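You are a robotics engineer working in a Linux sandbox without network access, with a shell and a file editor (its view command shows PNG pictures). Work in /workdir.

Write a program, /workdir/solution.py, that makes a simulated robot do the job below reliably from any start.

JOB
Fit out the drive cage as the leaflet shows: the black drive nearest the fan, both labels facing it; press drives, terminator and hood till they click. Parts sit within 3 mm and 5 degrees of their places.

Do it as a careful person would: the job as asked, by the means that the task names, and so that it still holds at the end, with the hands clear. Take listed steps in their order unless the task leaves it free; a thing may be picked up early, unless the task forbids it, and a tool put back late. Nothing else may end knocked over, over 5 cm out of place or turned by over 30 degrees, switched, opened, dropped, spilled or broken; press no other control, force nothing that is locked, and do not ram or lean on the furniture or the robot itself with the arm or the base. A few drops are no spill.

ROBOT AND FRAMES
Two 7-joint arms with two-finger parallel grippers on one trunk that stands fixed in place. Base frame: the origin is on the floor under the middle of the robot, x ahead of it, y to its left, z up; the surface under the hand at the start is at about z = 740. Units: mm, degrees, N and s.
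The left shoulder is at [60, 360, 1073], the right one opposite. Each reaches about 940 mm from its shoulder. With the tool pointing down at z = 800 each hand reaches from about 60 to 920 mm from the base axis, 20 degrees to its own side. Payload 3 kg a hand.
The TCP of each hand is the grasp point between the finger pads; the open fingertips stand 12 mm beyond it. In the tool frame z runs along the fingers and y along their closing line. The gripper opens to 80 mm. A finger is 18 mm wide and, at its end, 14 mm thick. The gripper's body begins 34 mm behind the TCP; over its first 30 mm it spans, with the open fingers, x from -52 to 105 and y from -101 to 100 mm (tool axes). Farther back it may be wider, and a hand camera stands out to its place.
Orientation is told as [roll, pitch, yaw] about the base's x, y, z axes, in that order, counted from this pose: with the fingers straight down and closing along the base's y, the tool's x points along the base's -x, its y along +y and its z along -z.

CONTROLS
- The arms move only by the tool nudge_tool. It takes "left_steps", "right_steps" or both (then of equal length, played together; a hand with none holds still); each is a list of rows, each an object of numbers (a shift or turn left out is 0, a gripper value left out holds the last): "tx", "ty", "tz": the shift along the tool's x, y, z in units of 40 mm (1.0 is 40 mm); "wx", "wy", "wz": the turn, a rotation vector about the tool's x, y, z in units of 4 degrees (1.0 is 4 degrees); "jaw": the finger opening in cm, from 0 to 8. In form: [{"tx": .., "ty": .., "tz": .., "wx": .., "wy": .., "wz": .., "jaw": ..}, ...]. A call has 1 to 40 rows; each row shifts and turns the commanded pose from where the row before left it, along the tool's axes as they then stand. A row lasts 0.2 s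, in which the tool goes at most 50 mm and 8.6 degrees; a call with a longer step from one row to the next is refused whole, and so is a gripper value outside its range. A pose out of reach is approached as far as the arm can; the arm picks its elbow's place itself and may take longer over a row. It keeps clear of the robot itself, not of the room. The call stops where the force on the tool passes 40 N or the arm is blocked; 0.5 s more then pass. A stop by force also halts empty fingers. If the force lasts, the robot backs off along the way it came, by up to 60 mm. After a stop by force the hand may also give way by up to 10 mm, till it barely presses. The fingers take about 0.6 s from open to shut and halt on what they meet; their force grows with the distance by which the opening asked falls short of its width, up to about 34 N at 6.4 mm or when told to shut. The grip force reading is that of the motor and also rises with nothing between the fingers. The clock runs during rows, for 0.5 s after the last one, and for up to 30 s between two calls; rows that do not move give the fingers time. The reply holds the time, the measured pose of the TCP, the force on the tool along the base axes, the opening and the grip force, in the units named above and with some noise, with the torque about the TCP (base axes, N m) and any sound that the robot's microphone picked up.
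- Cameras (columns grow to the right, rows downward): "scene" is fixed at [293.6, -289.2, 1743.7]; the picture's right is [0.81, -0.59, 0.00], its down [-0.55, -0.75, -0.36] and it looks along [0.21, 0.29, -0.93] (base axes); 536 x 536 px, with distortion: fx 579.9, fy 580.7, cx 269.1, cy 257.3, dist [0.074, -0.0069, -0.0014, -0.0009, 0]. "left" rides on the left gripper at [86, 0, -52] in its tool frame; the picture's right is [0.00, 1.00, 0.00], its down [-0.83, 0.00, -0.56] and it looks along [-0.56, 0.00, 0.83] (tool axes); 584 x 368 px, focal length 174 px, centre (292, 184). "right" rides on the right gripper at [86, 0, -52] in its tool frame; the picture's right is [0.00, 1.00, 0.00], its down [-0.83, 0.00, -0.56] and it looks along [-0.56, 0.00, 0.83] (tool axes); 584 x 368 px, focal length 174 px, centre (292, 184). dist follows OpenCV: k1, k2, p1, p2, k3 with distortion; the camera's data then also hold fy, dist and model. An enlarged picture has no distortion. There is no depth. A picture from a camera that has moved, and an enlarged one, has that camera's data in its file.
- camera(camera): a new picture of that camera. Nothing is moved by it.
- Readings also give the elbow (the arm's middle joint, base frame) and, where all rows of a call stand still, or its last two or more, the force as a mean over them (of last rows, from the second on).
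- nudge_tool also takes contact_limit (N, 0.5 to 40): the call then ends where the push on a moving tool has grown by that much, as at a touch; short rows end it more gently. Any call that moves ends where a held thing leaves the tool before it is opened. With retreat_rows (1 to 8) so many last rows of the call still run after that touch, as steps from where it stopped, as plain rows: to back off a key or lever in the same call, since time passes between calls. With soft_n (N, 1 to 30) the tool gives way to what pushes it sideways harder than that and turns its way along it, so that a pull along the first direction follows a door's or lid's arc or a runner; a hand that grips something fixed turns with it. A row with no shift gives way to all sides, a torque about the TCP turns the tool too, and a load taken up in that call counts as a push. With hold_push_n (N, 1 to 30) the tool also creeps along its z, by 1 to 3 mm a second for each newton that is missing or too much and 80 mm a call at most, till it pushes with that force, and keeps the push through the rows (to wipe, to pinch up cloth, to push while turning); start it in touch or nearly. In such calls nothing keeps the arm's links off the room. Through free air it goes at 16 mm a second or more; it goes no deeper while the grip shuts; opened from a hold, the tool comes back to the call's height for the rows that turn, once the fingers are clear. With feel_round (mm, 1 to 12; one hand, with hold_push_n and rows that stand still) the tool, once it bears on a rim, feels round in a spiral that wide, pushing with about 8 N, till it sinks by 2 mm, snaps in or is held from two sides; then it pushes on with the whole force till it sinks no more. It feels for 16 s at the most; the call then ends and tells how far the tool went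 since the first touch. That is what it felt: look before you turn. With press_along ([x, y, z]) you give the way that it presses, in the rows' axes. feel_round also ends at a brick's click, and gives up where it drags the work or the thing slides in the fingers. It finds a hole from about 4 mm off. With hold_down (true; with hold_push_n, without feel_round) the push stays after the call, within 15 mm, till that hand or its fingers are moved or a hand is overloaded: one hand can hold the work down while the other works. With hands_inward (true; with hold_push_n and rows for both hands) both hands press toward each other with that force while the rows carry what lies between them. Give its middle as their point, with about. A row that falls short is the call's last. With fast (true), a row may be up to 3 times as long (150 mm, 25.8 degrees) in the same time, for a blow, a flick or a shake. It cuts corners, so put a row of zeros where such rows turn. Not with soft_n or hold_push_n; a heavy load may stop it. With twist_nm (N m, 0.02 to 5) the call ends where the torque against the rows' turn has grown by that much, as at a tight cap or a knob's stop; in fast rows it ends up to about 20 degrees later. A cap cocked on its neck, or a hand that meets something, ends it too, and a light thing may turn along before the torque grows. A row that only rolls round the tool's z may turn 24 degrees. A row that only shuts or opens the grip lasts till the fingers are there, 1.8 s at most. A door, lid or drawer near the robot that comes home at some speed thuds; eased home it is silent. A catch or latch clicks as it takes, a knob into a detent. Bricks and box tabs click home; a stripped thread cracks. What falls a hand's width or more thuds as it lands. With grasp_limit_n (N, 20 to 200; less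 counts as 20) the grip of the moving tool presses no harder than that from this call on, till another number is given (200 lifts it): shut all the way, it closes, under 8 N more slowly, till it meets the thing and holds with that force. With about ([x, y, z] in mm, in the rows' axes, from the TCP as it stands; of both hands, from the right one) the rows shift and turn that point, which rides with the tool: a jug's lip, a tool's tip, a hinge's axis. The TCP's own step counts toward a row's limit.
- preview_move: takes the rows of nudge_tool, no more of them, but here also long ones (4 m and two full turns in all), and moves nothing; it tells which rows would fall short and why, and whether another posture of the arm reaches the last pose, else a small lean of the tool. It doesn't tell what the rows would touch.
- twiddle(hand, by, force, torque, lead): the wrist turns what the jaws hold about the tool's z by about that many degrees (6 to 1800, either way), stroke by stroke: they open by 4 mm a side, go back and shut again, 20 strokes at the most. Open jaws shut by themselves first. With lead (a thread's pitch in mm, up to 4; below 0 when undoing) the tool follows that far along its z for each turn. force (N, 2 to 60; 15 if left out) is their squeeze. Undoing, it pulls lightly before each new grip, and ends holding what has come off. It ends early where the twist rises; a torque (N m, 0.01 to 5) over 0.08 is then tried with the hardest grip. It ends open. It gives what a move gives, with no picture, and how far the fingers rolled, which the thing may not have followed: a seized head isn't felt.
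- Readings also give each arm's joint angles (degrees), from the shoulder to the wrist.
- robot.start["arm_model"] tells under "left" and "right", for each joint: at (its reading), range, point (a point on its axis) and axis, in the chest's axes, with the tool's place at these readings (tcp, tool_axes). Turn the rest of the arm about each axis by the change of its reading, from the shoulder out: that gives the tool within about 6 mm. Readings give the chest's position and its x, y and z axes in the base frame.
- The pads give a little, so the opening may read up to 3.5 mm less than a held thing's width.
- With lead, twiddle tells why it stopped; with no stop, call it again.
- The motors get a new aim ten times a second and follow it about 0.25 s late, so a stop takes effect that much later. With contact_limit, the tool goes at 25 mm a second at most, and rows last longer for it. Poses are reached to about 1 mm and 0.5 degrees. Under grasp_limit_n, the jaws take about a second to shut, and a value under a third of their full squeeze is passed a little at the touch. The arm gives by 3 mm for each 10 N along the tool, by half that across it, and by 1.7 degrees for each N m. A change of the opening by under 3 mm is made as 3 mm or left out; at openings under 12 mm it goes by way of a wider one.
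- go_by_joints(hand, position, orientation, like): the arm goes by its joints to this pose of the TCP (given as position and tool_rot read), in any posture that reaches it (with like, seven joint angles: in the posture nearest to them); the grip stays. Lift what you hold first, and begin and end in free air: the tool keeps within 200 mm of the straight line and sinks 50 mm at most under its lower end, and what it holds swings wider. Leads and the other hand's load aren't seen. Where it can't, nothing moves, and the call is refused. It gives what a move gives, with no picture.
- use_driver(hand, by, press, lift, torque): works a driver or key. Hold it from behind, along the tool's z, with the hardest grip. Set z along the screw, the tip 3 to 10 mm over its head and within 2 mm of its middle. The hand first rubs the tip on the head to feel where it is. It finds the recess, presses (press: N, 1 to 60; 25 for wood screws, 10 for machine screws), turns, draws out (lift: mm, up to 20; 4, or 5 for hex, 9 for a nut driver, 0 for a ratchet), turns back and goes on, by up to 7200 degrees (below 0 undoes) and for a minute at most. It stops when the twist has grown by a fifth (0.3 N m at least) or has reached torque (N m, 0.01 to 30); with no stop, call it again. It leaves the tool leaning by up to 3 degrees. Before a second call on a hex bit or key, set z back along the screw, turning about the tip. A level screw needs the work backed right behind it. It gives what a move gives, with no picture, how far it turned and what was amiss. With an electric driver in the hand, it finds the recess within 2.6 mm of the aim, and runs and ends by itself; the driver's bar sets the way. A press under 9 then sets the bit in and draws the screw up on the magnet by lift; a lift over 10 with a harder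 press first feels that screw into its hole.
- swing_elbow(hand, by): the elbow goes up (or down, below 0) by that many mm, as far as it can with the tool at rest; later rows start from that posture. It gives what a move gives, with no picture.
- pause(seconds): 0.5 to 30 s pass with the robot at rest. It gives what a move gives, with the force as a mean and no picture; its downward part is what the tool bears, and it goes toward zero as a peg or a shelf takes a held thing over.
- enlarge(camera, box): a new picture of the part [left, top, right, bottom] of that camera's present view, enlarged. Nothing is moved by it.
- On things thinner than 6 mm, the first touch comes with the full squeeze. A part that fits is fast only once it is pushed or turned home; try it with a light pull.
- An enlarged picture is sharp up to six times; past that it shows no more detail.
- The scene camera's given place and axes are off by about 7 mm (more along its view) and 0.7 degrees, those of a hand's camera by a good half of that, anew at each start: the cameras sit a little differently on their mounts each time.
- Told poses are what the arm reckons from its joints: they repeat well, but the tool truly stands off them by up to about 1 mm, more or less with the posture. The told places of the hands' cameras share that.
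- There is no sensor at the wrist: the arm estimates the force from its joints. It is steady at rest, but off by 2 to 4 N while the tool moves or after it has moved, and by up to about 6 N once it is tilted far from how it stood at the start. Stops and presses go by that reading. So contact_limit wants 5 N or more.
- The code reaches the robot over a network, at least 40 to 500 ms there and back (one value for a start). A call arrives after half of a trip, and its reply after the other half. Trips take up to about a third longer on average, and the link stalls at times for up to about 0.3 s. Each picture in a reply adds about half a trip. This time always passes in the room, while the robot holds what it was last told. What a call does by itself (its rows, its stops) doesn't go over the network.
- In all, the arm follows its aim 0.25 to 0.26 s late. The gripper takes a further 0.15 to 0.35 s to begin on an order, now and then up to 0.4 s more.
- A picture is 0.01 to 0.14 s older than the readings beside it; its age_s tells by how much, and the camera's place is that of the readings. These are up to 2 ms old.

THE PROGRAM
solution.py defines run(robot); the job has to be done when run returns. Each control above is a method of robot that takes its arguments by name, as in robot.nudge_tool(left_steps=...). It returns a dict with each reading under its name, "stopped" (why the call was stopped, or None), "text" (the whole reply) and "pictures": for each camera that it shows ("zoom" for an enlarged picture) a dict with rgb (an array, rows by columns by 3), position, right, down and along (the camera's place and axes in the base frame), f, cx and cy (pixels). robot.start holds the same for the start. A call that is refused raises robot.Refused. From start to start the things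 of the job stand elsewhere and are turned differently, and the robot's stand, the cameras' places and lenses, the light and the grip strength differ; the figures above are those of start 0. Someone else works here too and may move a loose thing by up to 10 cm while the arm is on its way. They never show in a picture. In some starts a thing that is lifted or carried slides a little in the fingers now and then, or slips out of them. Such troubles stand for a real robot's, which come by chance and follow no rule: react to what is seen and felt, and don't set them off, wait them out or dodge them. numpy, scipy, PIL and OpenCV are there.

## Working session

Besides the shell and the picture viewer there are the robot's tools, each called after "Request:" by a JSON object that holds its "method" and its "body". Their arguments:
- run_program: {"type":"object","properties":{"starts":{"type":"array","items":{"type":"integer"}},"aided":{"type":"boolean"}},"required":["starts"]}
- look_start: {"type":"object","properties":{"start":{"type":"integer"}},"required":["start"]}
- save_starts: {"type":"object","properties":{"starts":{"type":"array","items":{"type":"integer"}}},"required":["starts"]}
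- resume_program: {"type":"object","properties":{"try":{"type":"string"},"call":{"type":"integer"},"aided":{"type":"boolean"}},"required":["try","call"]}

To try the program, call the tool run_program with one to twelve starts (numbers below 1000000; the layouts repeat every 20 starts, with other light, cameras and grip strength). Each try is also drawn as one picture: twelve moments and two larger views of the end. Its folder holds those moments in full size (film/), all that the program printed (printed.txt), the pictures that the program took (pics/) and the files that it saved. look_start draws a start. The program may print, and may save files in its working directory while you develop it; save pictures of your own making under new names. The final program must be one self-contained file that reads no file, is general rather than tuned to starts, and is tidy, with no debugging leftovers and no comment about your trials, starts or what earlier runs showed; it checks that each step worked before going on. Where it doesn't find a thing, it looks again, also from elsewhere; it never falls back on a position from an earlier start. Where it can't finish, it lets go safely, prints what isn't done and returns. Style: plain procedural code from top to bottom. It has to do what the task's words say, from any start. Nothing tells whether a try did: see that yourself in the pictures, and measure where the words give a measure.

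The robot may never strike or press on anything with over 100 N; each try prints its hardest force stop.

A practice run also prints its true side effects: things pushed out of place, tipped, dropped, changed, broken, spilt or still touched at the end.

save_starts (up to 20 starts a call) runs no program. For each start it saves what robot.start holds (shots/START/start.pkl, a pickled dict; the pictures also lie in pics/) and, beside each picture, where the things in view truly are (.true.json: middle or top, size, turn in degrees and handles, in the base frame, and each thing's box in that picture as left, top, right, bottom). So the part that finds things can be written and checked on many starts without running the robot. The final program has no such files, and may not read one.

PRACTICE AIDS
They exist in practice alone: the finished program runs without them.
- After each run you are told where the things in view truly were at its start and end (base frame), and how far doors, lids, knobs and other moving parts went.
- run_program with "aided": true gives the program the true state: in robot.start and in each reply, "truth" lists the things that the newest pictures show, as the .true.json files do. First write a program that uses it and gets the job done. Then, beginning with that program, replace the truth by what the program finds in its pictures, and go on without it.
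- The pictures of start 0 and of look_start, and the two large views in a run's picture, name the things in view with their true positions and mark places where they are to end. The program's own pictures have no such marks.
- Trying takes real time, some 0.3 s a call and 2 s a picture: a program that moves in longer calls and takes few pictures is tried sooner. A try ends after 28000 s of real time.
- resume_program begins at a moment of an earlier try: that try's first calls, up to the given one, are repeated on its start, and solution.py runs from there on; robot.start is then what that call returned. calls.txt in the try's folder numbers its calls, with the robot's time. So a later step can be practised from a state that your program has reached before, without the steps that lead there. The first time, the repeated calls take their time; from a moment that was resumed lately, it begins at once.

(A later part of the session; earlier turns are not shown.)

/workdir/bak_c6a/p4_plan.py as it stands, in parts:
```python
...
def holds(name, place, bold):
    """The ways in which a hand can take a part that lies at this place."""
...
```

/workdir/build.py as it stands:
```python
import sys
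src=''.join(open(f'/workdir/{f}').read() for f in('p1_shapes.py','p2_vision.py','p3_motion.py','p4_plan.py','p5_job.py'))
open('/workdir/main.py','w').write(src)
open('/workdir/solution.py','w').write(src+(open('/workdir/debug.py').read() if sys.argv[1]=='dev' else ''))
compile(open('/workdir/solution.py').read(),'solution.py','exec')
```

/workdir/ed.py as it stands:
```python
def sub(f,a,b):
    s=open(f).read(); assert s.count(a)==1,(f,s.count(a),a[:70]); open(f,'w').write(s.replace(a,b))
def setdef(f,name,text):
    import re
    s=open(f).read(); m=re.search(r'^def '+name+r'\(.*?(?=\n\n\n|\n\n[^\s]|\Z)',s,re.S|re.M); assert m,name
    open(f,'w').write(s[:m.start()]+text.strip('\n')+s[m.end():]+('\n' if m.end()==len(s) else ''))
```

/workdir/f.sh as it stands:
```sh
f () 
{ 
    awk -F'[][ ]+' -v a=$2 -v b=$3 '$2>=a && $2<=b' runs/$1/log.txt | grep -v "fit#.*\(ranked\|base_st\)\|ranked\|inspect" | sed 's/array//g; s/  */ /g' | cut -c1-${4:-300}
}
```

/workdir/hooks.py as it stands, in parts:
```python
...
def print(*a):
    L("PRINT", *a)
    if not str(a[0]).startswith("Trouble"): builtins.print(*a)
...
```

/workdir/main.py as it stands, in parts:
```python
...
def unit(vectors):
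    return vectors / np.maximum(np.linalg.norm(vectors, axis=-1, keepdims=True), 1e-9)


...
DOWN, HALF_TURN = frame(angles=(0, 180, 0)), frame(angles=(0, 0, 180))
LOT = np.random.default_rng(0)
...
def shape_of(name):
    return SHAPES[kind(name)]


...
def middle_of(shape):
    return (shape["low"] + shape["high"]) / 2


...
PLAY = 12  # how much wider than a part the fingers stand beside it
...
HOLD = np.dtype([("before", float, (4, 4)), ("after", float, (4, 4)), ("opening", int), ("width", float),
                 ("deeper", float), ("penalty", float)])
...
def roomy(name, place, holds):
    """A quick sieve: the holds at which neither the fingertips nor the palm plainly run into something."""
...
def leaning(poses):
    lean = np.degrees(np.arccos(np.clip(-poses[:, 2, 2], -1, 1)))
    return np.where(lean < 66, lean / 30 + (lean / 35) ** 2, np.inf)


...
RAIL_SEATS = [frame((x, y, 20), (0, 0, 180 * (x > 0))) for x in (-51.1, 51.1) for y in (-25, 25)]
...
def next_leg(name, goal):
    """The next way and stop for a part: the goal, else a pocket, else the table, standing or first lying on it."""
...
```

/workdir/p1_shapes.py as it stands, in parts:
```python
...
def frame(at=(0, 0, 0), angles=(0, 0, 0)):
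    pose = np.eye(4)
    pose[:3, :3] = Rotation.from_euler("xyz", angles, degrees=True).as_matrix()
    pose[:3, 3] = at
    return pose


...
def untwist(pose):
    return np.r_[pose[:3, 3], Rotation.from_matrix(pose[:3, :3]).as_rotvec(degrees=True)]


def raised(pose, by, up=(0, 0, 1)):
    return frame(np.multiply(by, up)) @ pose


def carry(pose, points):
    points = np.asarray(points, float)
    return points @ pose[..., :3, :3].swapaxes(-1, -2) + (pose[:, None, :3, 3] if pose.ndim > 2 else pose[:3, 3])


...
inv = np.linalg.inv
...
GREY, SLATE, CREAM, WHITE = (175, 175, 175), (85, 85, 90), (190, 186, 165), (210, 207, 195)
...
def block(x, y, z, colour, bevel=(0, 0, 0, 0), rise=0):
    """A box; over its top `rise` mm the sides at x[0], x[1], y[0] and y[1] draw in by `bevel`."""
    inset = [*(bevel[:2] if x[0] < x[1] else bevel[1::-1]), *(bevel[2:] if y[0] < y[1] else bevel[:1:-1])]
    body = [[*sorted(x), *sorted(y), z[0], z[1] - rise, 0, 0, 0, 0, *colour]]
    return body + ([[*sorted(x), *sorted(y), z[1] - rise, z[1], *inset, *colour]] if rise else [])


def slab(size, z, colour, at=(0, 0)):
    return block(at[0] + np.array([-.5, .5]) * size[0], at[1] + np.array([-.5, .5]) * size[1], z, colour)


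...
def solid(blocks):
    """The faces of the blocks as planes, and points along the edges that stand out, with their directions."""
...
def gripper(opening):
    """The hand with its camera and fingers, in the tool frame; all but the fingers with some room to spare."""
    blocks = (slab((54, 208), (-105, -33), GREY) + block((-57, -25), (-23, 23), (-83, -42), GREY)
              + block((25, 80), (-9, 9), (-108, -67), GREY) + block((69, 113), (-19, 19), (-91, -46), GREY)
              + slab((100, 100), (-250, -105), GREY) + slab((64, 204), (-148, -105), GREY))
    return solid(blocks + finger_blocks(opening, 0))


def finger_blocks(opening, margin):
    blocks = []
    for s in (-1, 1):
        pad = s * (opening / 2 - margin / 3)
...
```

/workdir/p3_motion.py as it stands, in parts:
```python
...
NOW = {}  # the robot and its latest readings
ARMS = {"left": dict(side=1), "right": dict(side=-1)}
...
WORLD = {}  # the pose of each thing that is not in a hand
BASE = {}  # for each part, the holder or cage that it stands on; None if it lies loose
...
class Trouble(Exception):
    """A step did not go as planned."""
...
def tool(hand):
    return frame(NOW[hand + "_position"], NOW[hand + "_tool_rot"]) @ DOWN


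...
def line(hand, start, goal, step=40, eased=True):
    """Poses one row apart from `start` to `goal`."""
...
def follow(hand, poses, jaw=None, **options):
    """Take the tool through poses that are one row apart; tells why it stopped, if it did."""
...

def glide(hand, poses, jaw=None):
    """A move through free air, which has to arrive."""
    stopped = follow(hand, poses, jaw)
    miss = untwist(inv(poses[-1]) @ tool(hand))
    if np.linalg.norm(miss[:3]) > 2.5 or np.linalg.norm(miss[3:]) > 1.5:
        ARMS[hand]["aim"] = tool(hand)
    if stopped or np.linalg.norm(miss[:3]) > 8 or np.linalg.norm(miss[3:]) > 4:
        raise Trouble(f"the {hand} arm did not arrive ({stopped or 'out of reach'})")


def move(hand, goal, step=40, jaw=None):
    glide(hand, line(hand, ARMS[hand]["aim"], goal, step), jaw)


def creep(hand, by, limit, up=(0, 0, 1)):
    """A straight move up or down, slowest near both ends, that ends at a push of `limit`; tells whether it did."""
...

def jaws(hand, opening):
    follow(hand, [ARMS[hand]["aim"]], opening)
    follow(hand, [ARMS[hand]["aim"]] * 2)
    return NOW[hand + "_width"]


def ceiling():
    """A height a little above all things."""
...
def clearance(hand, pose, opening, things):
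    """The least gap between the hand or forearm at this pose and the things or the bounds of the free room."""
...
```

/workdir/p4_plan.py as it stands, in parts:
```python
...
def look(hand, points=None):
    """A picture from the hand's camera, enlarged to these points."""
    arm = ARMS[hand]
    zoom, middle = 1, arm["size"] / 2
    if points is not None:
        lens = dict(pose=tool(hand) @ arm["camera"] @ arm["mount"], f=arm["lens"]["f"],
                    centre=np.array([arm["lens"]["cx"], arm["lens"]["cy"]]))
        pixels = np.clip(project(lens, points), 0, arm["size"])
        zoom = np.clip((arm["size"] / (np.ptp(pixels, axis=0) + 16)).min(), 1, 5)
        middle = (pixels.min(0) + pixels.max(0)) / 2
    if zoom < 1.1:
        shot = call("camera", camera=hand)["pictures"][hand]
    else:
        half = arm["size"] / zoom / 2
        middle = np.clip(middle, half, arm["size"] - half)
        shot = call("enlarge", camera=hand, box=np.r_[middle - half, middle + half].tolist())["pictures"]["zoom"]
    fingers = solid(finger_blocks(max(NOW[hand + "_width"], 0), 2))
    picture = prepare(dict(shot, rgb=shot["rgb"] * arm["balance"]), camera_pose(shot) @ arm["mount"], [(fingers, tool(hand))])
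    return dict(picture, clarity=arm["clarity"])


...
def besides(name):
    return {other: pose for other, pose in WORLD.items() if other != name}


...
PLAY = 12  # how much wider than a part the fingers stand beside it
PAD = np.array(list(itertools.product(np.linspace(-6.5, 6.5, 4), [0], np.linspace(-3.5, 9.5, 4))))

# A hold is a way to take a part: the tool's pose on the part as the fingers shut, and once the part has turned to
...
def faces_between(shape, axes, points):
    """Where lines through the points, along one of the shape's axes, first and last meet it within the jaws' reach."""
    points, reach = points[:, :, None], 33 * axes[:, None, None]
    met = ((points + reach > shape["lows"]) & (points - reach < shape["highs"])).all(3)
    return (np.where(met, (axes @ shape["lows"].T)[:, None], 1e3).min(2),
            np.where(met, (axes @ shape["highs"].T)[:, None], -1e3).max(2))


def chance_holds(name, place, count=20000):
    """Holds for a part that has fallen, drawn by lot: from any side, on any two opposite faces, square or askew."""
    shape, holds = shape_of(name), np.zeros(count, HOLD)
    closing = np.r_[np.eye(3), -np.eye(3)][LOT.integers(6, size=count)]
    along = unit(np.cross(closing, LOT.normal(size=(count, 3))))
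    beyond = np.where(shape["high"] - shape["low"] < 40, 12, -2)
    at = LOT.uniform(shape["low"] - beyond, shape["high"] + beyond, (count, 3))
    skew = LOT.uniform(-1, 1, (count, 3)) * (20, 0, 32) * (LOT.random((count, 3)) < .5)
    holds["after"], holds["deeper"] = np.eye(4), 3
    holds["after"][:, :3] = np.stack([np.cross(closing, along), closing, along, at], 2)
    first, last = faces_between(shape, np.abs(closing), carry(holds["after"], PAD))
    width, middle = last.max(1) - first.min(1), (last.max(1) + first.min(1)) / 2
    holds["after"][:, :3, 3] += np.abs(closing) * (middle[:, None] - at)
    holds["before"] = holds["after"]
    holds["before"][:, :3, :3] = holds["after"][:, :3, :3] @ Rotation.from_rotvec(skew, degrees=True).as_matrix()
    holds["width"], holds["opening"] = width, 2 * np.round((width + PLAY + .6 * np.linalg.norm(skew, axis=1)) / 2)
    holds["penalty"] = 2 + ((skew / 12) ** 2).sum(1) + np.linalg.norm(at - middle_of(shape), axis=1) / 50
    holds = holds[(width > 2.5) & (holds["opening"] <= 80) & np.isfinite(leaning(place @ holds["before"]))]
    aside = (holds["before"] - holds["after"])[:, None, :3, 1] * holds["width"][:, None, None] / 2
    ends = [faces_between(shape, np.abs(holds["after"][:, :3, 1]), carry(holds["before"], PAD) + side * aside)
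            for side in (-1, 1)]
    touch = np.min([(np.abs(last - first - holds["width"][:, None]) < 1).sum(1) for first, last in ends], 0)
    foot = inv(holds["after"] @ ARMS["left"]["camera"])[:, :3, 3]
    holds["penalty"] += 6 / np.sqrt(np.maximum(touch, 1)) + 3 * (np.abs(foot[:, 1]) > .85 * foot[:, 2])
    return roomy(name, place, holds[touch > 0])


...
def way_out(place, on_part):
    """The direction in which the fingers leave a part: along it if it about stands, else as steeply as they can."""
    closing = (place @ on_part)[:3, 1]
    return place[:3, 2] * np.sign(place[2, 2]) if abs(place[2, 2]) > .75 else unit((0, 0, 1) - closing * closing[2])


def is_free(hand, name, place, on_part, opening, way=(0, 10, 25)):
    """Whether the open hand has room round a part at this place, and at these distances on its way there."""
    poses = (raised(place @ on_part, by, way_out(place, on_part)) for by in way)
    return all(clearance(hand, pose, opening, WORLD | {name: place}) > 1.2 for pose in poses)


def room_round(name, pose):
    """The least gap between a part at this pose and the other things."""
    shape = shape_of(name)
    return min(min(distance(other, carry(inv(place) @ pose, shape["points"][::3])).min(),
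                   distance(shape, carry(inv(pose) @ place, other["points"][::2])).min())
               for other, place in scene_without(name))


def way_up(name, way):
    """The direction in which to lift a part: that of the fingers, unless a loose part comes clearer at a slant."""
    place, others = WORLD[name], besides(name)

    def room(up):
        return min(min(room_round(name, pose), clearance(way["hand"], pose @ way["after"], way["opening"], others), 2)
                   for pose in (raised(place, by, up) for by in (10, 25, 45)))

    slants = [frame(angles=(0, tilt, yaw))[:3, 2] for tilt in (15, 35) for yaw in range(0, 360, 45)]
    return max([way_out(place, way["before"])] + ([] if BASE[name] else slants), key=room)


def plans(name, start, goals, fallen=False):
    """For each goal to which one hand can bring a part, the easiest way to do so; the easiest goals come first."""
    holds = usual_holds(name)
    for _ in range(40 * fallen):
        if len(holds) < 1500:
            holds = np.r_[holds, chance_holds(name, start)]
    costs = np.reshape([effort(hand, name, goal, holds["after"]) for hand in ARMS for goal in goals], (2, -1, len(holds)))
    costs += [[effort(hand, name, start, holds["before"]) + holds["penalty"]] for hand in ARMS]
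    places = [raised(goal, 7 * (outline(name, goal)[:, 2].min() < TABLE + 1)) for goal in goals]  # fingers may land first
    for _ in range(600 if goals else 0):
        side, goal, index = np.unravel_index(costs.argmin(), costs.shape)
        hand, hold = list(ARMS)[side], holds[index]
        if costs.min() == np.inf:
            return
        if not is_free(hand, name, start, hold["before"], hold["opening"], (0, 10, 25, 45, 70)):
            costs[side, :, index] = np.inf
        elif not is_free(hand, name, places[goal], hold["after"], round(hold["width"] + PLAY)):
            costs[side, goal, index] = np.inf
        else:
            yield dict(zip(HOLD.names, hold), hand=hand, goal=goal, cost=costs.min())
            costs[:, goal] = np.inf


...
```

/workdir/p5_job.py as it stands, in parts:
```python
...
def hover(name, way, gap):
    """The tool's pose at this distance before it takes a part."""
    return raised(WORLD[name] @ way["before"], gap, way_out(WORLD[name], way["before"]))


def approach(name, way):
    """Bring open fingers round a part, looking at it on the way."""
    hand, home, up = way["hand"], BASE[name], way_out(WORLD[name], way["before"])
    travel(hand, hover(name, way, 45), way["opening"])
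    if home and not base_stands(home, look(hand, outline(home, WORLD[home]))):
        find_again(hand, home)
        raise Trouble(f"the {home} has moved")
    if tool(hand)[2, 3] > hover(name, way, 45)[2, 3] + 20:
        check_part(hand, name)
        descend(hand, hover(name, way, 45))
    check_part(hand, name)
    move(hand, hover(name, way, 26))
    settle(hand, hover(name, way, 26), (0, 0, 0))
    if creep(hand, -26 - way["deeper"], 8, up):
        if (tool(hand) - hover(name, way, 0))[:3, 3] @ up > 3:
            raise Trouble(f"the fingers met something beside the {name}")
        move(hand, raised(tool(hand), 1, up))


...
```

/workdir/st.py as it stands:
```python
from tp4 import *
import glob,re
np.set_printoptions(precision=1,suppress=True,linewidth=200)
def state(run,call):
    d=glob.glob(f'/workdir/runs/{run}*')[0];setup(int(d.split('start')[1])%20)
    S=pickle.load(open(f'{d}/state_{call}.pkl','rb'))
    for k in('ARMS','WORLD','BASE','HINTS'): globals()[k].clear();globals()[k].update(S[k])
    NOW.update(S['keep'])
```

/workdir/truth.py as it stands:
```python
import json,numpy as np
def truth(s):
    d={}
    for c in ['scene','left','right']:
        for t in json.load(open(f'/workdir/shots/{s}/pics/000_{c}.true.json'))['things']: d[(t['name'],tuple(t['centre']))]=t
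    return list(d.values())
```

View /workdir/v/m.png

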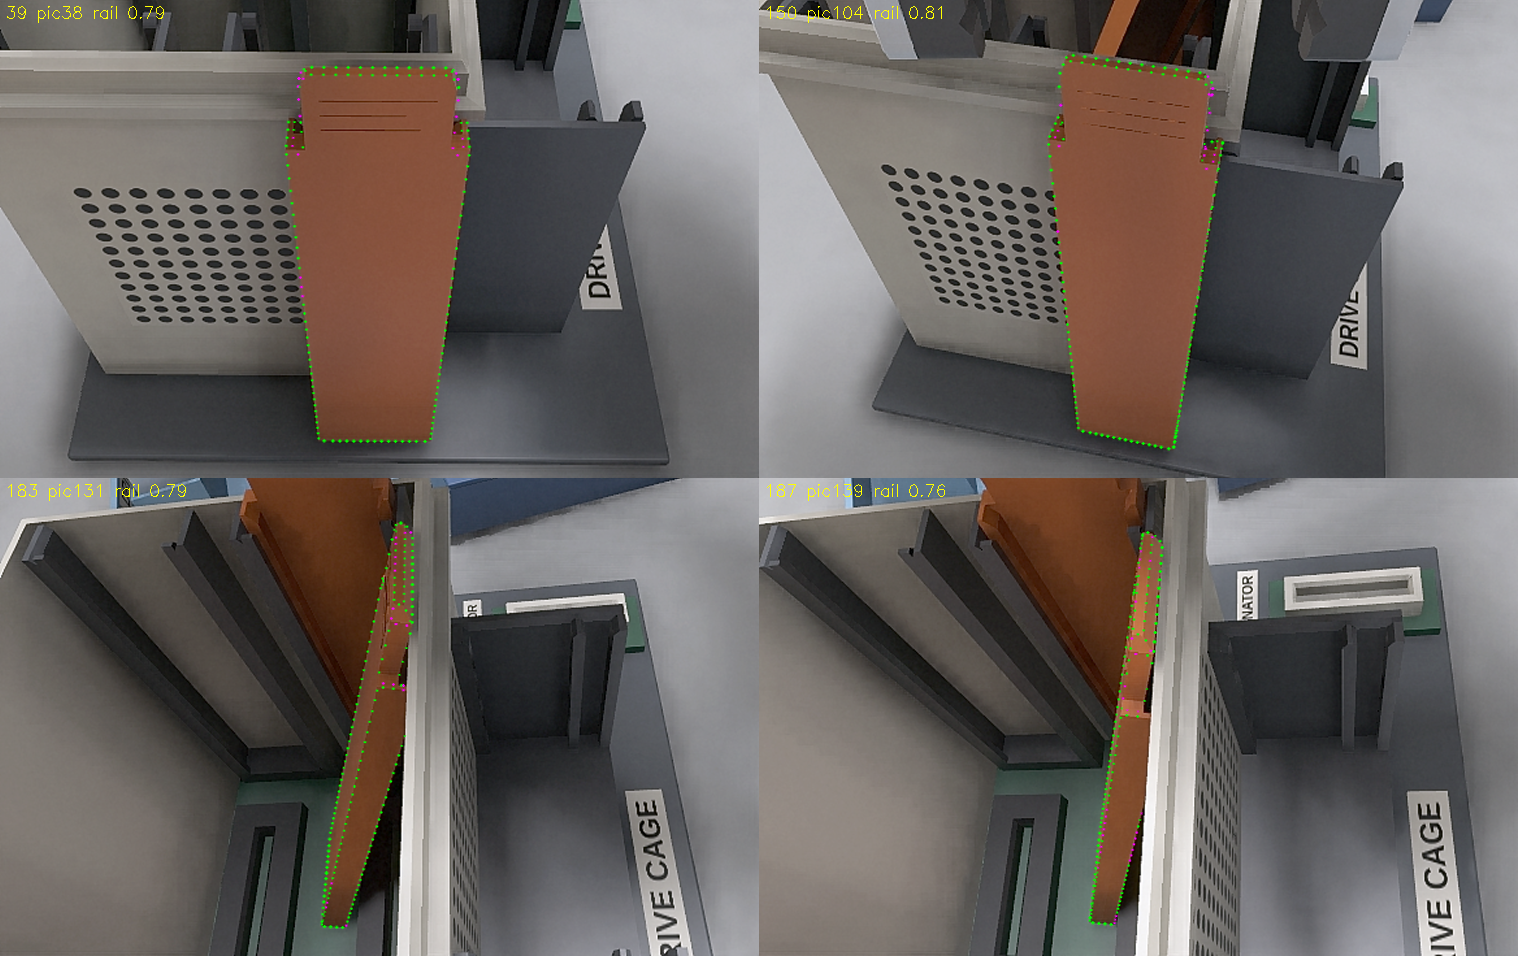

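```bash
cd /workdir && . ./f.sh; f 032_start15 460 484 330; echo; f 032_start17 322 350 330; echo; f 032_start21 90 106 330; echo; f 032_start14 318 333 500; echo; f 032_start21 376 388 500; cat ed.py; cat tp4.py
```

```text
[462 996] fit#172 check_part rail pic116 f=603 share=0.84 d= [ 0.21 -1.12 -0.01 0.01 0.01 -0.16]
[462 996] fit#173 check_part rail pic116 f=603 share=0.85 d= [ 0.56 -1.43 0.02 1.12 0.86 -0.18]
[465 1006] fit#174 check_part rail pic117 f=324 share=0.73 d= [-0.34 0.22 -0.07 0.02 0.02 0.12]
[465 1006] fit#175 check_part rail pic117 f=324 share=0.80 d= [-0.1 0.01 -0.82 0.52 0.06 0.11]
[470 1013] way_up -> [-0.01 -0.01 1. ]
[471 1014] nudge left 1 F [-0.5, -0.3, 0.2] w 36.6 z 754.3 !!stopped in row 1 (left hand): the force on the tool passed its limit at 40 N (the readings are from after the stop); the commanded pose is now the measured one 
[473 1020] pick -> ('left', 'w', 36.6, 'F', [0.0, -0.3, 0.5], ([ 11.11, 0. , 94.79, 0. , -58.13, 180. ]), 'sag', 1, [-4, 37, -8, 108, -25, 58, -36])
[475 1026] fit#176 measure rail pic118 f=174 share=0.08 d= [ 1.9 2.1 1.19 0.18 2.25 -0.1 ]
[475 1026] fit#177 measure rail pic118 f=174 share=0.08 d= [ 2.78 -0.39 2.87 2.22 0.05 1.6 ]
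[475 1026] fit#178 measure rail pic118 f=174 share=0.10 d= [ 5.78 -0.92 3.03 -6.59 -2.67 -5.79]
[475 1026] TROUBLE in measure the rail 2 does not show in the hand
[475 1026] TROUBLE in align the rail 2 does not show in the hand
[475 1026] TROUBLE in insert the rail 2 does not show in the hand
[475 1026] TROUBLE in install the rail 2 does not show in the hand
[475 1026] PRINT Trouble: the rail 2 does not show in the hand.
[475 1026] put_back left
[477 1032] fit#179 measure rail pic119 f=224 share=0.05 d= [-1.78 0.39 1.6 -0.03 1.47 -0.13]
[477 1032] fit#180 measure rail pic119 f=224 share=0.06 d= [ 3.01 -0.87 7.48 0.07 2.7 0.93]
[477 1032] fit#181 measure rail pic119 f=224 share=0.11 d= [ 1.03 8.11 -1.72 0.13 9.72 0.03]
[477 1032] TROUBLE in measure the rail 2 does not show in the hand
[477 1032] TROUBLE in align the rail 2 does not show in the hand
[477 1032] TROUBLE in insert the rail 2 does not show in the hand
[480 1044] nudge left 15 7 F [0.1, -1.3, 0.4] w 36.6 z 754.3 !!stopped in row 8 (left hand): the force on the tool passed its limit at 40 N (the readings are from after the stop); the commanded pose is now the measured one 
[483 1048] install =========== rail 2
[483 1048] seek rail 2

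[328 768] seek -> err [ 2.39 -1.69 -0.38] tilt 19/19 at [550. -78. 830.] zrow [ 0.32 -0. 0.95]
[328 768] next_leg -> ('', 'right', 'cost', 8.9, 'w', 4, 'skew', ([ -0. , 0. , -14.11]), 'lean', [19, 4], 'to', 'rail holder', ([26.1, 38.1, 9.6, 0. , 0. , -0. ]), 'tool on part', ([ -2. , -17.24, 142.49, 0. , 4.49, 90. ]))
[330 782] fit#117 check_part rail pic97 f=662 share=0.64 d= [-0.94 0.69 0.01 0.02 -0.01 -0.44]
[330 782] fit#118 check_part rail pic97 f=662 share=0.64 d= [-0.32 0.17 0.61 -0.19 -0.4 -0.37]
[333 786] fit#119 check_part rail pic98 f=594 share=0.62 d= [ 0.07 0.38 0.01 0.03 -0.02 -0.06]
[333 786] fit#120 check_part rail pic98 f=594 share=0.65 d= [ 0.86 -0.05 0.59 -0.11 -0.58 0.08]
[338 794] way_up -> [-0.23 -0.22 0.95]
[339 795] nudge right 1 F [3.5, 1.0, 6.6] w 5.2 z 898.8 !!stopped in row 1 (right hand): the force on the tool passed its limit at 40 N (the readings are from after the stop); the commanded pose is now the measured one 
[341 800] pick -> ('right', 'w', 13.3, 'F', [-0.5, 0.2, -1.3], ([ -2. , -16.73, 139.71, 0. , 4.4 , 90. ]), 'sag', 0, [21, 4, 6, 143, -1, 14, -120])
[343 807] fit#121 measure rail pic99 f=324 share=0.03 d= [ 0.61 2.3 -0.31 -0.22 -0.4 -0.15]
[343 807] fit#122 measure rail pic99 f=324 share=0.03 d= [-0.36 1.32 -1.03 2.3 1.72 -1.93]
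[343 807] fit#123 measure rail pic99 f=324 share=0.07 d= [ 2.93 5.28 -4.06 5.94 0.95 -0.65]
[343 807] TROUBLE in measure the rail 3 does not show in the hand
[343 807] TROUBLE in align the rail 3 does not show in the hand
[343 807] TROUBLE in insert the rail 3 does not show in the hand
[343 807] TROUBLE in install the rail 3 does not show in the hand
[343 807] PRINT Trouble: the rail 3 does not show in the hand.
[343 807] put_back right
[345 813] fit#124 measure rail pic100 f=358 share=0.05 d= [-0.71 2.43 1.78 0.46 1.93 0.12]
[345 813] fit#125 measure rail pic100 f=358 share=0.04 d= [ 0.61 1.76 4.35 0.13 -1.84 0. ]
[345 813] fit#126 measure rail pic100 f=358 share=0.07 d= [-5.01 0.64 9.86 -3.92 1.9 1.19]
[345 813] TROUBLE in measure the rail 3 does not show in the hand
[345 813] TROUBLE in align the rail 3 does not show in the hand
[345 813] TROUBLE in insert the rail 3 does not show in the hand
[347 823] nudge right 40 7 F [1.0, 0.0, 0.7] w 13.3 z 900.7 TOUCH 
[350 828] install =========== rail 3
[350 828] seek rail 3

[ 90 184] seek -> err [ 0.18 -1.7 1.14] tilt 20/21 at [736. 30. 810.] zrow [-0.35 -0.01 0.94]
[ 90 184] next_leg -> ('', 'left', 'cost', 20.6, 'w', 33, 'skew', ([-10.74, 0. , 31.14]), 'lean', [21, 42], 'to', 'rail holder', ([-78.3, 38.1, 9.6, 0. , 0. , 0. ]), 'tool on part', ([ -8.61, 0. , 110.92, 0. , -41.56, 0. ]))
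[ 93 199] fit#38 check_part rail pic38 f=411 share=0.69 d= [-0.15 0.34 -0.02 -0.08 -0. 0.48]
[ 93 199] fit#39 check_part rail pic38 f=411 share=0.73 d= [-0.14 0.77 0.38 -0.56 0.14 0.16]
[ 96 206] fit#40 check_part rail pic39 f=292 share=0.72 d= [-0.25 -0.05 0. -0.02 0.02 -0.2 ]
[ 96 206] fit#41 check_part rail pic39 f=292 share=0.71 d= [-0.25 0.35 0.09 -0.49 0.21 -0.57]
[101 215] way_up -> [0.57 0. 0.82]
[102 217] nudge left 1 F [-1.5, 1.7, 0.2] w 0.0 z 850.3 !!stopped in row 1 (left hand): the force on the tool passed its limit at 40 N (the readings are from after the stop); the commanded pose is now the measured one 
[105 221] TROUBLE in pick the fingers missed the rail 1
[105 221] TROUBLE in install the fingers missed the rail 1
[105 221] PRINT Trouble: the fingers missed the rail 1.
[105 221] install =========== rail 2
[105 221] next_leg -> ('', 'left', 'cost', 0.0, 'w', 4, 'skew', ([0., 0., 0.]), 'lean', [0, 0], 'to', 'cage', ([-51.1, -25. , 20. , 0. , 0. , 0. ]), 'tool on part', ([ -2., 0., 141., 0., -0., 90.]))

[324 651] seek -> err [ 0.81 0.22 -0.72] tilt 90/90 at [760. 67. 743.] zrow [ 1. -0.02 -0. ]
[324 651] next_leg -> no way
[324 651] drag rail 4
[330 702] nudge left 11 6 F [0.9, -1.7, 1.2] w 0.0 z 761.0 TOUCH 
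[331 705] nudge left 14 push6 F [13.7, -0.8, 11.1] w 0.0 z 757.4 
[332 707] GLIDE left want [675.6 32.9 802.4 20.7 -18.7 -98.3] is [668.9 32.2 794.1 19.9 -18.8 -98.1] [6.1, 46.0, 20.6, 109.5, -12.6, 3.0, -64.6] [0.1, -1.0, -0.9] ((563.41), ([ 38.72, 12.6 , -115.97])) time: 707.3
[332 707] TROUBLE in drag the left arm did not arrive (out of reach)
[332 707] TROUBLE in install the left arm did not arrive (out of reach)
[332 707] PRINT Trouble: the left arm did not arrive (out of reach).
[332 707] install =========== rail 2
[333 707] fit#115 seated rail pic88 f=868 share=0.00 d= [ 0. -0. -0. -0. -0. 0.]
[333 707] fit#116 seated rail pic88 f=868 share=0.00 d= [ 0. -0. -0. -0. -0. 0.]

[376 987] fit#118 check_part rail pic111 f=520 share=0.77 d= [-0.19 0.15 0.02 0. -0.01 -0.13]
[376 987] fit#119 check_part rail pic111 f=520 share=0.82 d= [-0.25 0.11 0.99 1.31 -0.72 -0.15]
[379 997] fit#120 check_part rail pic112 f=283 share=0.76 d= [-0.13 0.01 0.04 0. -0.01 0.1 ]
[379 997] fit#121 check_part rail pic112 f=283 share=0.77 d= [-0.51 0.11 0.32 0.93 -1.24 -0.14]
[382 1004] way_up -> [0.57 0. 0.82]
[385 1012] pick -> ('right', 'w', 33.1, 'F', [0.4, 1.6, -1.3], ([ 9.96, 0. , 123.89, 0. , -78.56, 180. ]), 'sag', 13, [12, 81, 0, 27, 6, 82, 12])
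[386 1016] GLIDE right want [ 705.93 -532.1 941.96 0. 11.44 22.56] is [ 697.8 -531.2 936.4 -0.4 11.6 22.6] [-13.5, 32.6, 0.3, 90.6, -7.9, 66.3, -32.0] [2.9, 2.4, -0.2] ((620.71), ([ 7.06, 70.48, -32.82])) time: 1016.2
[386 1016] TROUBLE in insert the right arm did not arrive (out of reach)
[386 1016] TROUBLE in install the right arm did not arrive (out of reach)
[386 1016] PRINT Trouble: the right arm did not arrive (out of reach).
[386 1016] put_back right
[388 1020] fit#122 measure rail pic113 f=203 share=0.36 d= [ 0.08 -1.18 -0.33 0.06 -1.65 -1.92]
[388 1020] fit#123 measure rail pic113 f=203 share=0.80 d= [ 3.39 -0.07 1.65 2.63 -0.32 -5.25]
[388 1020] fit#124 measure rail pic113 f=203 share=0.80 d= [ 3.59 -0.1 1.79 2.83 -0.28 -5.25]
[388 1020] measure -> err [-1.01 0.66 0.38] tilt 91/90 at [ 739. -164. 936.] zrow [ 1. 0.03 -0.01]
def sub(f,a,b):
    s=open(f).read(); assert s.count(a)==1,(f,s.count(a),a[:70]); open(f,'w').write(s.replace(a,b))
def setdef(f,name,text):
    import re
    s=open(f).read(); m=re.search(r'^def '+name+r'\(.*?(?=\n\n\n|\n\n[^\s]|\Z)',s,re.S|re.M); assert m,name
    open(f,'w').write(s[:m.start()]+text.strip('\n')+s[m.end():]+('\n' if m.end()==len(s) else ''))
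from main import *
from truth import truth
import pickle,time
class R: pass
def setup(s):
    r=R();r.start=pickle.load(open(f'/workdir/shots/{s}/start.pkl','rb'));wake(r)
    T={}
    for t in truth(s): T[t['name']]=t
    P=lambda t,z:frame((*t['centre'][:2],z),(0,0,t['yaw']))
    WORLD['cage']=P(T['drive cage'],TABLE)@frame((-25,32,0))
    WORLD['drive holder']=P(T['drive holder'],TABLE)
    WORLD['rail holder']=P(T['rail holder'],TABLE) if 'rail holder' in T else {3:frame((670,290,740),(0,0,-90)),8:frame((601,198,740),(0,0,-99)),12:frame((677,189,740),(0,0,-92))}[s]
    for h,st in STOCK.items():
        for n,p in st.items(): WORLD[n]=WORLD[h]@p;BASE[n]=h
    WORLD['hood']=P(T['cage hood'],749.5)
    if 'fan cassette' in T: WORLD['fan']=P(T['fan cassette'],749.6)
    NOW['wall']=WORLD['drive holder'][1,3]-340;NOW["back"]=max((WORLD["drive holder"][0,3]+WORLD["rail holder"][0,3])/2+200,outline("cage",WORLD["cage"])[:,0].max()+40)
def seats_for():
    rails=[f'rail {i}' for i in(1,2,3,4)]
    costs=np.array([[cost_of(n,WORLD[n],WORLD['cage']@s) for s in RAIL_SEATS] for n in rails])
    return {rails[i]:RAIL_SEATS[j] for i,j in zip(*linear_sum_assignment((costs+1)**2))}|SEATS
if __name__=='__main__':
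  import sys
  for s in eval(sys.argv[1]):
    setup(s);out=f'{s:2d} ';t0=time.time()
    for n,seat in seats_for().items():
        g=WORLD['cage']@seat
        if n=='hood': g=min((g,g@frame(angles=(0,0,180))),key=lambda g:cost_of(n,WORLD[n],g))
        w=next(plans(n,WORLD[n],[g]),None)
        if w is None:
            c,w,st=route(n,WORLD[n],(None,g),[pockets(n)]);out+=f'via{st[0][0],st[1][:2,3].round().tolist()}{c:4.1f} '
        else: out+=f"{w['hand'][0]}{w['cost']:4.1f} "
        WORLD[n]=g
    print(out,round(time.time()-t0),'s',flush=True)
```

```bash
cd /workdir && cat > e9.py <<'EOF'
from ed import *
# palm hides what lies behind it
sub('p1_shapes.py','''    blocks = (slab((54, 208), (-105, -33), GREY) + block((-57, -25), (-23, 23), (-83, -42), GREY)
              + block((25, 80), (-9, 9), (-108, -67), GREY) + block((69, 113), (-19, 19), (-91, -46), GREY)
              + slab((100, 100), (-250, -105), GREY) + slab((64, 204), (-148, -105), GREY))
    return solid(blocks + finger_blocks(opening, 0))


def finger_blocks(opening, margin):
    blocks = []
''','''    blocks = (block((-57, -25), (-23, 23), (-83, -42), GREY)
              + block((25, 80), (-9, 9), (-108, -67), GREY) + block((69, 113), (-19, 19), (-91, -46), GREY)
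              + slab((100, 100), (-250, -105), GREY) + slab((64, 204), (-148, -105), GREY))
    return solid(blocks + hand_blocks(opening, 0))


def hand_blocks(opening, margin):
    """The palm and the fingers, which show in the hand camera's pictures."""
    blocks = slab((54, 208), (-105, -33), GREY)
''')
sub('p4_plan.py','fingers = solid(finger_blocks(','fingers = solid(hand_blocks(')
# width by the whole pad
sub('p4_plan.py','''PAD = np.array(list(itertools.product(np.linspace(-6.5, 6.5, 4), [0], np.linspace(-3.5, 9.5, 4))))
''','''PAD = np.array(list(itertools.product(np.linspace(-6.5, 6.5, 4), [0], np.linspace(-3.5, 9.5, 4))))  # its safe middle
WHOLE_PAD = np.array(list(itertools.product(np.linspace(-10, 10, 7), [0], np.linspace(-10, 15, 8))))
''')
sub('p4_plan.py','''    first, last = faces_between(shape, np.abs(closing), carry(holds["after"], PAD))
''','''    first, last = faces_between(shape, np.abs(closing), carry(holds["after"], WHOLE_PAD))
''')
sub('p4_plan.py','''        if not is_free(hand, name, start, hold["before"], hold["opening"], (0, 10, 25, 45, 70)):
''','''        if not (is_free(hand, name, start, hold["before"], hold["opening"], (0, 10, 25, 45, 70))
                and clearance(hand, start @ hold["before"], round(hold["width"]), besides(name)) > .5):
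''')
setdef('p4_plan.py','way_up','''
def way_up(name, way):
    """The direction in which to lift a part: that of the fingers, unless a loose part comes clearer at a slant."""
    place, others = WORLD[name], besides(name)

    def room(up):
        path = [raised(place, by, up) for by in (2, 4, 7, 12, 25, 45)]
        return sum(min(room_round(name, pose), clearance(way["hand"], pose @ way["after"], way["opening"], others), 1)
                   for pose in path + [raised(path[-1], 30), raised(path[-1], 80)])

    slants = [frame(angles=(0, tilt, yaw))[:3, 2] for tilt in (15, 35, 70) for yaw in range(0, 360, 45)]
    return max([way_out(place, way["before"])] + ([] if BASE[name] else slants), key=room)
''')
setdef('p3_motion.py','jaws','''
def jaws(hand, opening):
    """Open or shut the fingers; gives their width, or 0 if the hand was pushed away meanwhile."""
    stopped = follow(hand, [ARMS[hand]["aim"]], opening)
    follow(hand, [ARMS[hand]["aim"]] * 2)
    return 0 if stopped else NOW[hand + "_width"]
''')
setdef('p3_motion.py','glide','''
def glide(hand, poses, jaw=None):
    """A move through free air, which has to arrive; where it falls short, the rest is tried once more."""
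    for _ in range(2):
        stopped = follow(hand, poses, jaw)
        miss = np.linalg.norm(untwist(inv(poses[-1]) @ tool(hand)).reshape(2, 3), axis=1)
        if (miss > (2.5, 1.5)).any():
            ARMS[hand]["aim"] = tool(hand)
        if not stopped and (miss < (8, 4)).all():
            return
        if stopped or miss[0] > 30:
            break
        poses = line(hand, tool(hand), poses[-1])
    raise Trouble(f"the {hand} arm did not arrive ({stopped or 'out of reach'})")
''')
sub('p5_job.py','''    if creep(hand, -26 - way["deeper"], 8, up):
        if (tool(hand) - hover(name, way, 0))[:3, 3] @ up > 3:
            raise Trouble(f"the fingers met something beside the {name}")
        move(hand, raised(tool(hand), 1, up))
''','''    if creep(hand, -26 - way["deeper"], 8, up) or way["deeper"]:
        if (tool(hand) - hover(name, way, 0))[:3, 3] @ up > 3:
            raise Trouble(f"the fingers met something beside the {name}")
        move(hand, raised(tool(hand), 1.3, up))
''')
EOF
python3 e9.py && sed -i 's/finger_blocks/hand_blocks/' ov.py rk.py *.py 2>/dev/null; git status 2>/dev/null | head -3; python3 build.py dev; grep -n "finger_blocks" *.py | head; cat dg.py; cat rk.py
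```

```text
from st import *
import main,sys,time
def st(p): return np.r_[p[:3,3],Rotation.from_matrix(p[:3,:3]).as_euler('xyz',degrees=True)]
for run,call,name in eval(sys.argv[1]):
    state(run,call);t=time.time()
    print(run,call,name,'mid',outline(name,WORLD[name]).mean(0),'cage',st(WORLD['cage'])[[0,1,5]],'rh',st(WORLD['rail holder'])[[0,1,5]],'dh',st(WORLD['drive holder'])[[0,1,5]],'area',np.round(work_area()).tolist())
    for hand,pose,shift in itertools.islice(drags(name),2): print('   ',hand,st(pose@DOWN),shift,round(time.time()-t,1))
from st import *
import ov,sys
def pics(run,a,b):
    D=ov.load(run);d=glob.glob(f'/workdir/runs/{run}*')[0]
    C=[l.split() for l in open(d+'/calls.txt')];C=[int(c[0]) for c in C if c[-1] in('camera','enlarge')]
    return [ov.pic(D,i+1) for i,c in enumerate(C) if a<c<=b]
def parts(name,guess,P,doubt=2.5):
    shape,scene=shape_of(name),scene_without(name)
    spread = np.repeat((1, 150 / np.linalg.norm(shape["high"] - shape["low"])), 3) * doubt
    pose,share=fit(shape,guess,P,scene,spread)
    shown=[edges_in(p,shape,pose,scene)[4].sum() for p in P]
    return pose,dict(share=round(share,2),shown=np.round(shown,1),n=len(shape['points']),cuts=cuts(name,pose),below=cuts(name,raised(pose,-12)),d=untwist(inv(guess)@pose))
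if __name__=='__main__':
    np.set_printoptions(precision=2)
    state('029_start99',73);P=pics('029_start99',73,94);print(len(P))
    for k in (1,3,6): print(parts('rail 1',HINTS['rail 1'][1],P[:k])[1])
    state('029_start98',196);n=[k for k in HINTS][-1];P=pics('029_start98',196,240);print(len(P),n)
    for k in (1,3,6): print(parts(n,HINTS[n][1],P[:k])[1])
```

```bash
cd /workdir && cat > e10.py <<'EOF'
from ed import *
setdef('p4_plan.py','chance_holds','''
def chance_holds(name, place, count=20000):
    """Holds for a part that has fallen, drawn by lot: from any side, on any two opposite faces, square or askew."""
    shape, holds = shape_of(name), np.zeros(count, HOLD)
    closing = np.r_[np.eye(3), -np.eye(3)][LOT.integers(6, size=count)]
    along = unit(np.cross(closing, LOT.normal(size=(count, 3))))
    beyond = np.where(shape["high"] - shape["low"] < 40, 12, -2)
    at = LOT.uniform(shape["low"] - beyond, shape["high"] + beyond, (count, 3))
    skew = LOT.uniform(-1, 1, (count, 3)) * (20, 0, 32) * (LOT.random((count, 3)) < .5)
    holds["after"], holds["deeper"] = np.eye(4), 3
    holds["after"][:, :3] = np.stack([np.cross(closing, along), closing, along, at], 2)
    holds["before"] = holds["after"]
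    holds["before"][:, :3, :3] = holds["after"][:, :3, :3] @ Rotation.from_rotvec(skew, degrees=True).as_matrix()
    holds["penalty"] = 2 + ((skew / 12) ** 2).sum(1) + np.linalg.norm(at - middle_of(shape), axis=1) / 50
    holds["opening"] = PLAY + .6 * np.linalg.norm(skew, axis=1)
    return roomy(name, place, centred(shape, holds[np.isfinite(leaning(place @ holds["before"]))]))


def centred(shape, holds):
    """The holds at which both pads find a face, each shifted to midway between these faces and rated by them."""
    axes = np.abs(holds["after"][:, :3, 1])
    first, last = faces_between(shape, axes, carry(holds["after"], WHOLE_PAD))
    width, middle = last.max(1) - first.min(1), (last.max(1) + first.min(1)) / 2
    for pose in ("before", "after"):
        holds[pose][:, :3, 3] += axes * (middle[:, None] - holds[pose][:, :3, 3])
    holds["width"], holds["opening"] = width, 2 * np.round((width + holds["opening"]) / 2)
    aside = (holds["before"] - holds["after"])[:, None, :3, 1] * width[:, None, None] / 2
    ends = [faces_between(shape, axes, carry(holds["before"], PAD) + side * aside) for side in (-1, 1)]
    touch = np.min([(np.abs(last - first - width[:, None]) < 1).sum(1) for first, last in ends], 0)
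    foot = inv(holds["after"] @ ARMS["left"]["camera"])[:, :3, 3]
    holds["penalty"] += 6 / np.sqrt(np.maximum(touch, 1)) + 3 * (np.abs(foot[:, 1]) > .85 * foot[:, 2])
    return holds[(touch > 0) & (width > 2.5) & (holds["opening"] <= 80)]
''')
EOF
python3 e10.py && python3 build.py dev && cat > w1.py <<'EOF'
from st import *
import main,sys,time
def st(p): return np.r_[p[:3,3],Rotation.from_matrix(p[:3,:3]).as_euler('xyz',degrees=True)]
for run,call,name in eval(sys.argv[1]):
    state(run,call);t=time.time()
    loc=inv(WORLD['cage'])@WORLD[name]
    print(run,call,name,'foot',loc[:3,3],'top',carry(loc,(0,0,146)),'x',loc[:3,0],flush=True)
    way,stop=next_leg(name,('cage',RAIL_SEATS[0]))
    if way: print('    ',way['hand'],round(way['cost'],1),'w',round(way['width']),'skew',untwist(inv(way['after'])@way['before'])[3:],'on',st(way['after']@DOWN),stop[0],'up',np.round(way_up(name,way),2).tolist(),round(time.time()-t),'s',flush=True)
    else: print('     NOWAY',round(time.time()-t),'s',flush=True)
EOF
grep -h "next_leg" runs/032_start1[0457]/log.txt runs/032_start21/log.txt | grep -c . ; for r in 10 14 15 17 21; do echo $r; grep -B1 "next_leg" runs/032_start$r/log.txt | grep "seek ->" | grep -v "tilt 9\|tilt 8[5-9]" | cut -c1-90; done
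```

```text
83
10
[ 86   169]   seek -> err [-0.48 -0.33  0.41] tilt 4/5 at [637. 174. 820.] zrow [-0.08  0.
[344   786]   seek -> err [-1.39  1.45 -0.18] tilt 22/23 at [637.  82. 825.] zrow [-0.18 -
[359   845]   seek -> err [-0.36 -0.54  0.19] tilt 4/4 at [637. 173. 820.] zrow [-0.07  0.
[387   905]   seek -> err [-0.25 -0.89 -0.14] tilt 5/5 at [637. 175. 820.] zrow [-0.09  0.
[476  1121]   seek -> err [-0.98  0.82  0.01] tilt 22/23 at [631.  90. 823.] zrow [-0.35 -
[509  1210]   seek -> err [-1.44  1.23  0.67] tilt 21/21 at [629.  91. 824.] zrow [-0.32 -
[541  1280]   seek -> err [-0.1  -0.56  0.29] tilt 5/5 at [639. 175. 820.] zrow [-0.09  0.
[565  1333]   seek -> err [-0.66  0.62  0.33] tilt 21/21 at [629.  90. 823.] zrow [-0.33 -
14
[256   511]   seek -> err [ 0.68  0.23 -0.58] tilt 18/19 at [563.   4. 816.] zrow [0.32 0.
[362   773]   seek -> err [ 0.95  0.22 -0.04] tilt 37/37 at [593. -95. 812.] zrow [-0.61  
[429  1005]   seek -> err [ 1.01  0.18 -0.67] tilt 37/37 at [593. -95. 811.] zrow [-0.61 -
[563  1342]   seek -> err [0.74 0.21 0.04] tilt 37/37 at [593. -95. 812.] zrow [-0.61 -0. 
15
[293   600]   seek -> err [ 0.02 -0.17 -0.19] tilt 45/45 at [581.  66. 809.] zrow [-0.66  
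[556  1205]   seek -> err [ 0.42 -0.4   0.33] tilt 48/48 at [581.  63. 806.] zrow [-0.71  
[569  1264]   seek -> err [ 0.46 -0.3   0.42] tilt 47/48 at [581.  63. 806.] zrow [-0.7   
[582  1324]   seek -> err [ 0.4  -0.08  0.56] tilt 48/48 at [581.  63. 807.] zrow [-0.7   
17
[238   517]   seek -> err [ 1.91 -1.48 -0.  ] tilt 19/19 at [554. -79. 830.] zrow [ 0.32 -
[298   655]   seek -> err [-0.28 -0.6   1.19] tilt 38/38 at [580. -45. 823.] zrow [-0.47 -
[328   768]   seek -> err [ 2.39 -1.69 -0.38] tilt 19/19 at [550. -78. 830.] zrow [ 0.32 -
[392   951]   seek -> err [-0.07  0.07  1.12] tilt 43/43 at [581. -51. 813.] zrow [-0.6  -
[410  1017]   seek -> err [ 2.27 -0.71  0.57] tilt 42/43 at [583. -52. 813.] zrow [-0.59 -
[435  1113]   seek -> err [ 2.23 -0.62  0.45] tilt 42/43 at [583. -52. 812.] zrow [-0.59 -
21
[ 90   184]   seek -> err [ 0.18 -1.7   1.14] tilt 20/21 at [736.  30. 810.] zrow [-0.35 -
[140   299]   seek -> err [ 0.47 -1.45  0.97] tilt 24/25 at [685.  32. 808.] zrow [-0.41  
[285   685]   seek -> err [ 0.52 -2.07  0.65] tilt 22/22 at [726.  29. 810.] zrow [-0.37  
[300   734]   seek -> err [ 0.32 -1.99  0.94] tilt 22/22 at [725.  29. 810.] zrow [-0.37  
[326   793]   seek -> err [-0.08 -1.08  0.79] tilt 30/30 at [676.  44. 805.] zrow [-0.5   
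[441  1164]   seek -> err [ 0.15 -1.03  0.83] tilt 31/31 at [706.  41. 808.] zrow [-0.47 -
```

```bash
cd /workdir && export OMP_NUM_THREADS=1; (python3 w1.py "[('032_start10',86,'rail 1'),('032_start10',344,'rail 4'),('032_start10',476,'rail 4'),('032_start14',256,'rail 3'),('032_start14',362,'rail 2'),('032_start15',293,'rail 3'),('032_start15',556,'rail 3')]" > o1.txt 2>&1 &) ; python3 w1.py "[('032_start17',238,'rail 3'),('032_start17',298,'rail 4'),('032_start17',392,'rail 4'),('032_start21',90,'rail 1'),('032_start21',140,'rail 2'),('032_start21',326,'rail 2'),('032_start21',441,'rail 1')]" > o2.txt 2>&1; sleep 20; cat o1.txt o2.txt
```

```text
032_start10 86 rail 1 foot [-75.7 -33.5   7.4] top [-64.6 -33.6 153. ] x [ 1.   0.  -0.1]
     left 6.1 w 33 skew [ 0. -0.  0.] on [ -8.    0.  116.1   0.   -0.2   0. ] rail holder up [0.0, 0.57, 0.82] 4 s
032_start10 344 rail 4 foot [ 7.9  8.5 16.9] top [ 31.2 -42.1 151.9] x [-0.6 -0.8 -0.2]
     NOWAY 36 s
032_start10 476 rail 4 foot [ 2.4  1.  15.1] top [ 26.2 -49.5 150.1] x [-0.  -0.9 -0.3]
     NOWAY 36 s
032_start14 256 rail 3 foot [ 80.8 -89.2   7.2] top [ 34.5 -88.7 145.7] x [ 0.9 -0.   0.3]
     right 0.9 w 4 skew [0. 0. 0.] on [ -2.   0. 141.   0.  -0. -90.] cage up [-0.57, 0.0, 0.82] 1 s
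032_start14 362 rail 2 foot [-41.7  -1.4  13.6] top [ 46.7  -1.4 129.8] x [ 0.8  0.  -0.6]
     NOWAY 47 s
032_start15 293 rail 3 foot [-36.5  32.6  16.9] top [ 44.8 -30.3 120.5] x [ 0.7 -0.1 -0.7]
     NOWAY 46 s
032_start15 556 rail 3 foot [-34.9  32.6  16.9] top [ 47.4 -36.9 115.4] x [ 0.7 -0.2 -0.7]
032_start17 238 rail 3 foot [10.3 -4.7 19.8] top [ 49.  -31.2 158.1] x [-0.8  0.5  0.3]
     NOWAY 20 s
032_start17 298 rail 4 foot [29.4 28.2 25. ] top [-46.6 -20.  139.9] x [-0.9  0.2 -0.5]
     NOWAY 48 s
032_start17 392 rail 4 foot [40.9 30.4 18.3] top [-45.9 -17.2 125.7] x [-0.8  0.1 -0.6]
     NOWAY 46 s
032_start21 90 rail 1 foot [-112.8   19.8    1.3] top [-64.6  35.3 138.3] x [ 0.9  0.3 -0.3]
     left 21.0 w 33 skew [-4.9  0.  27.9] on [ -6.8   0.  131.8   0.   36.3 180. ] rail holder up [-0.66, 0.66, 0.34] 4 s
032_start21 140 rail 2 foot [-120.4  -25.9    0.7] top [-60.3 -23.8 133.7] x [ 0.9  0.  -0.4]
     NOWAY 44 s
032_start21 326 rail 2 foot [-137.1  -27.8    1.4] top [-64.1 -35.2 127.6] x [ 0.9 -0.1 -0.5]
     left 12.1 w 33 skew [-0.   0.  -9.3] on [-10.6   0.   57.7   0.  -50.9   0. ] rail holder up [-0.18, -0.18, 0.97] 6 s
032_start21 441 rail 1 foot [-132.7  -15.4    4.8] top [-63.7  13.  130.3] x [ 0.9 -0.1 -0.5]
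     left 10.7 w 33 skew [ 0. -0.  0.] on [ -7.    0.   60.7   0.  -54.8   0. ] rail holder up [0.26, 0.0, 0.97] 5 s
```

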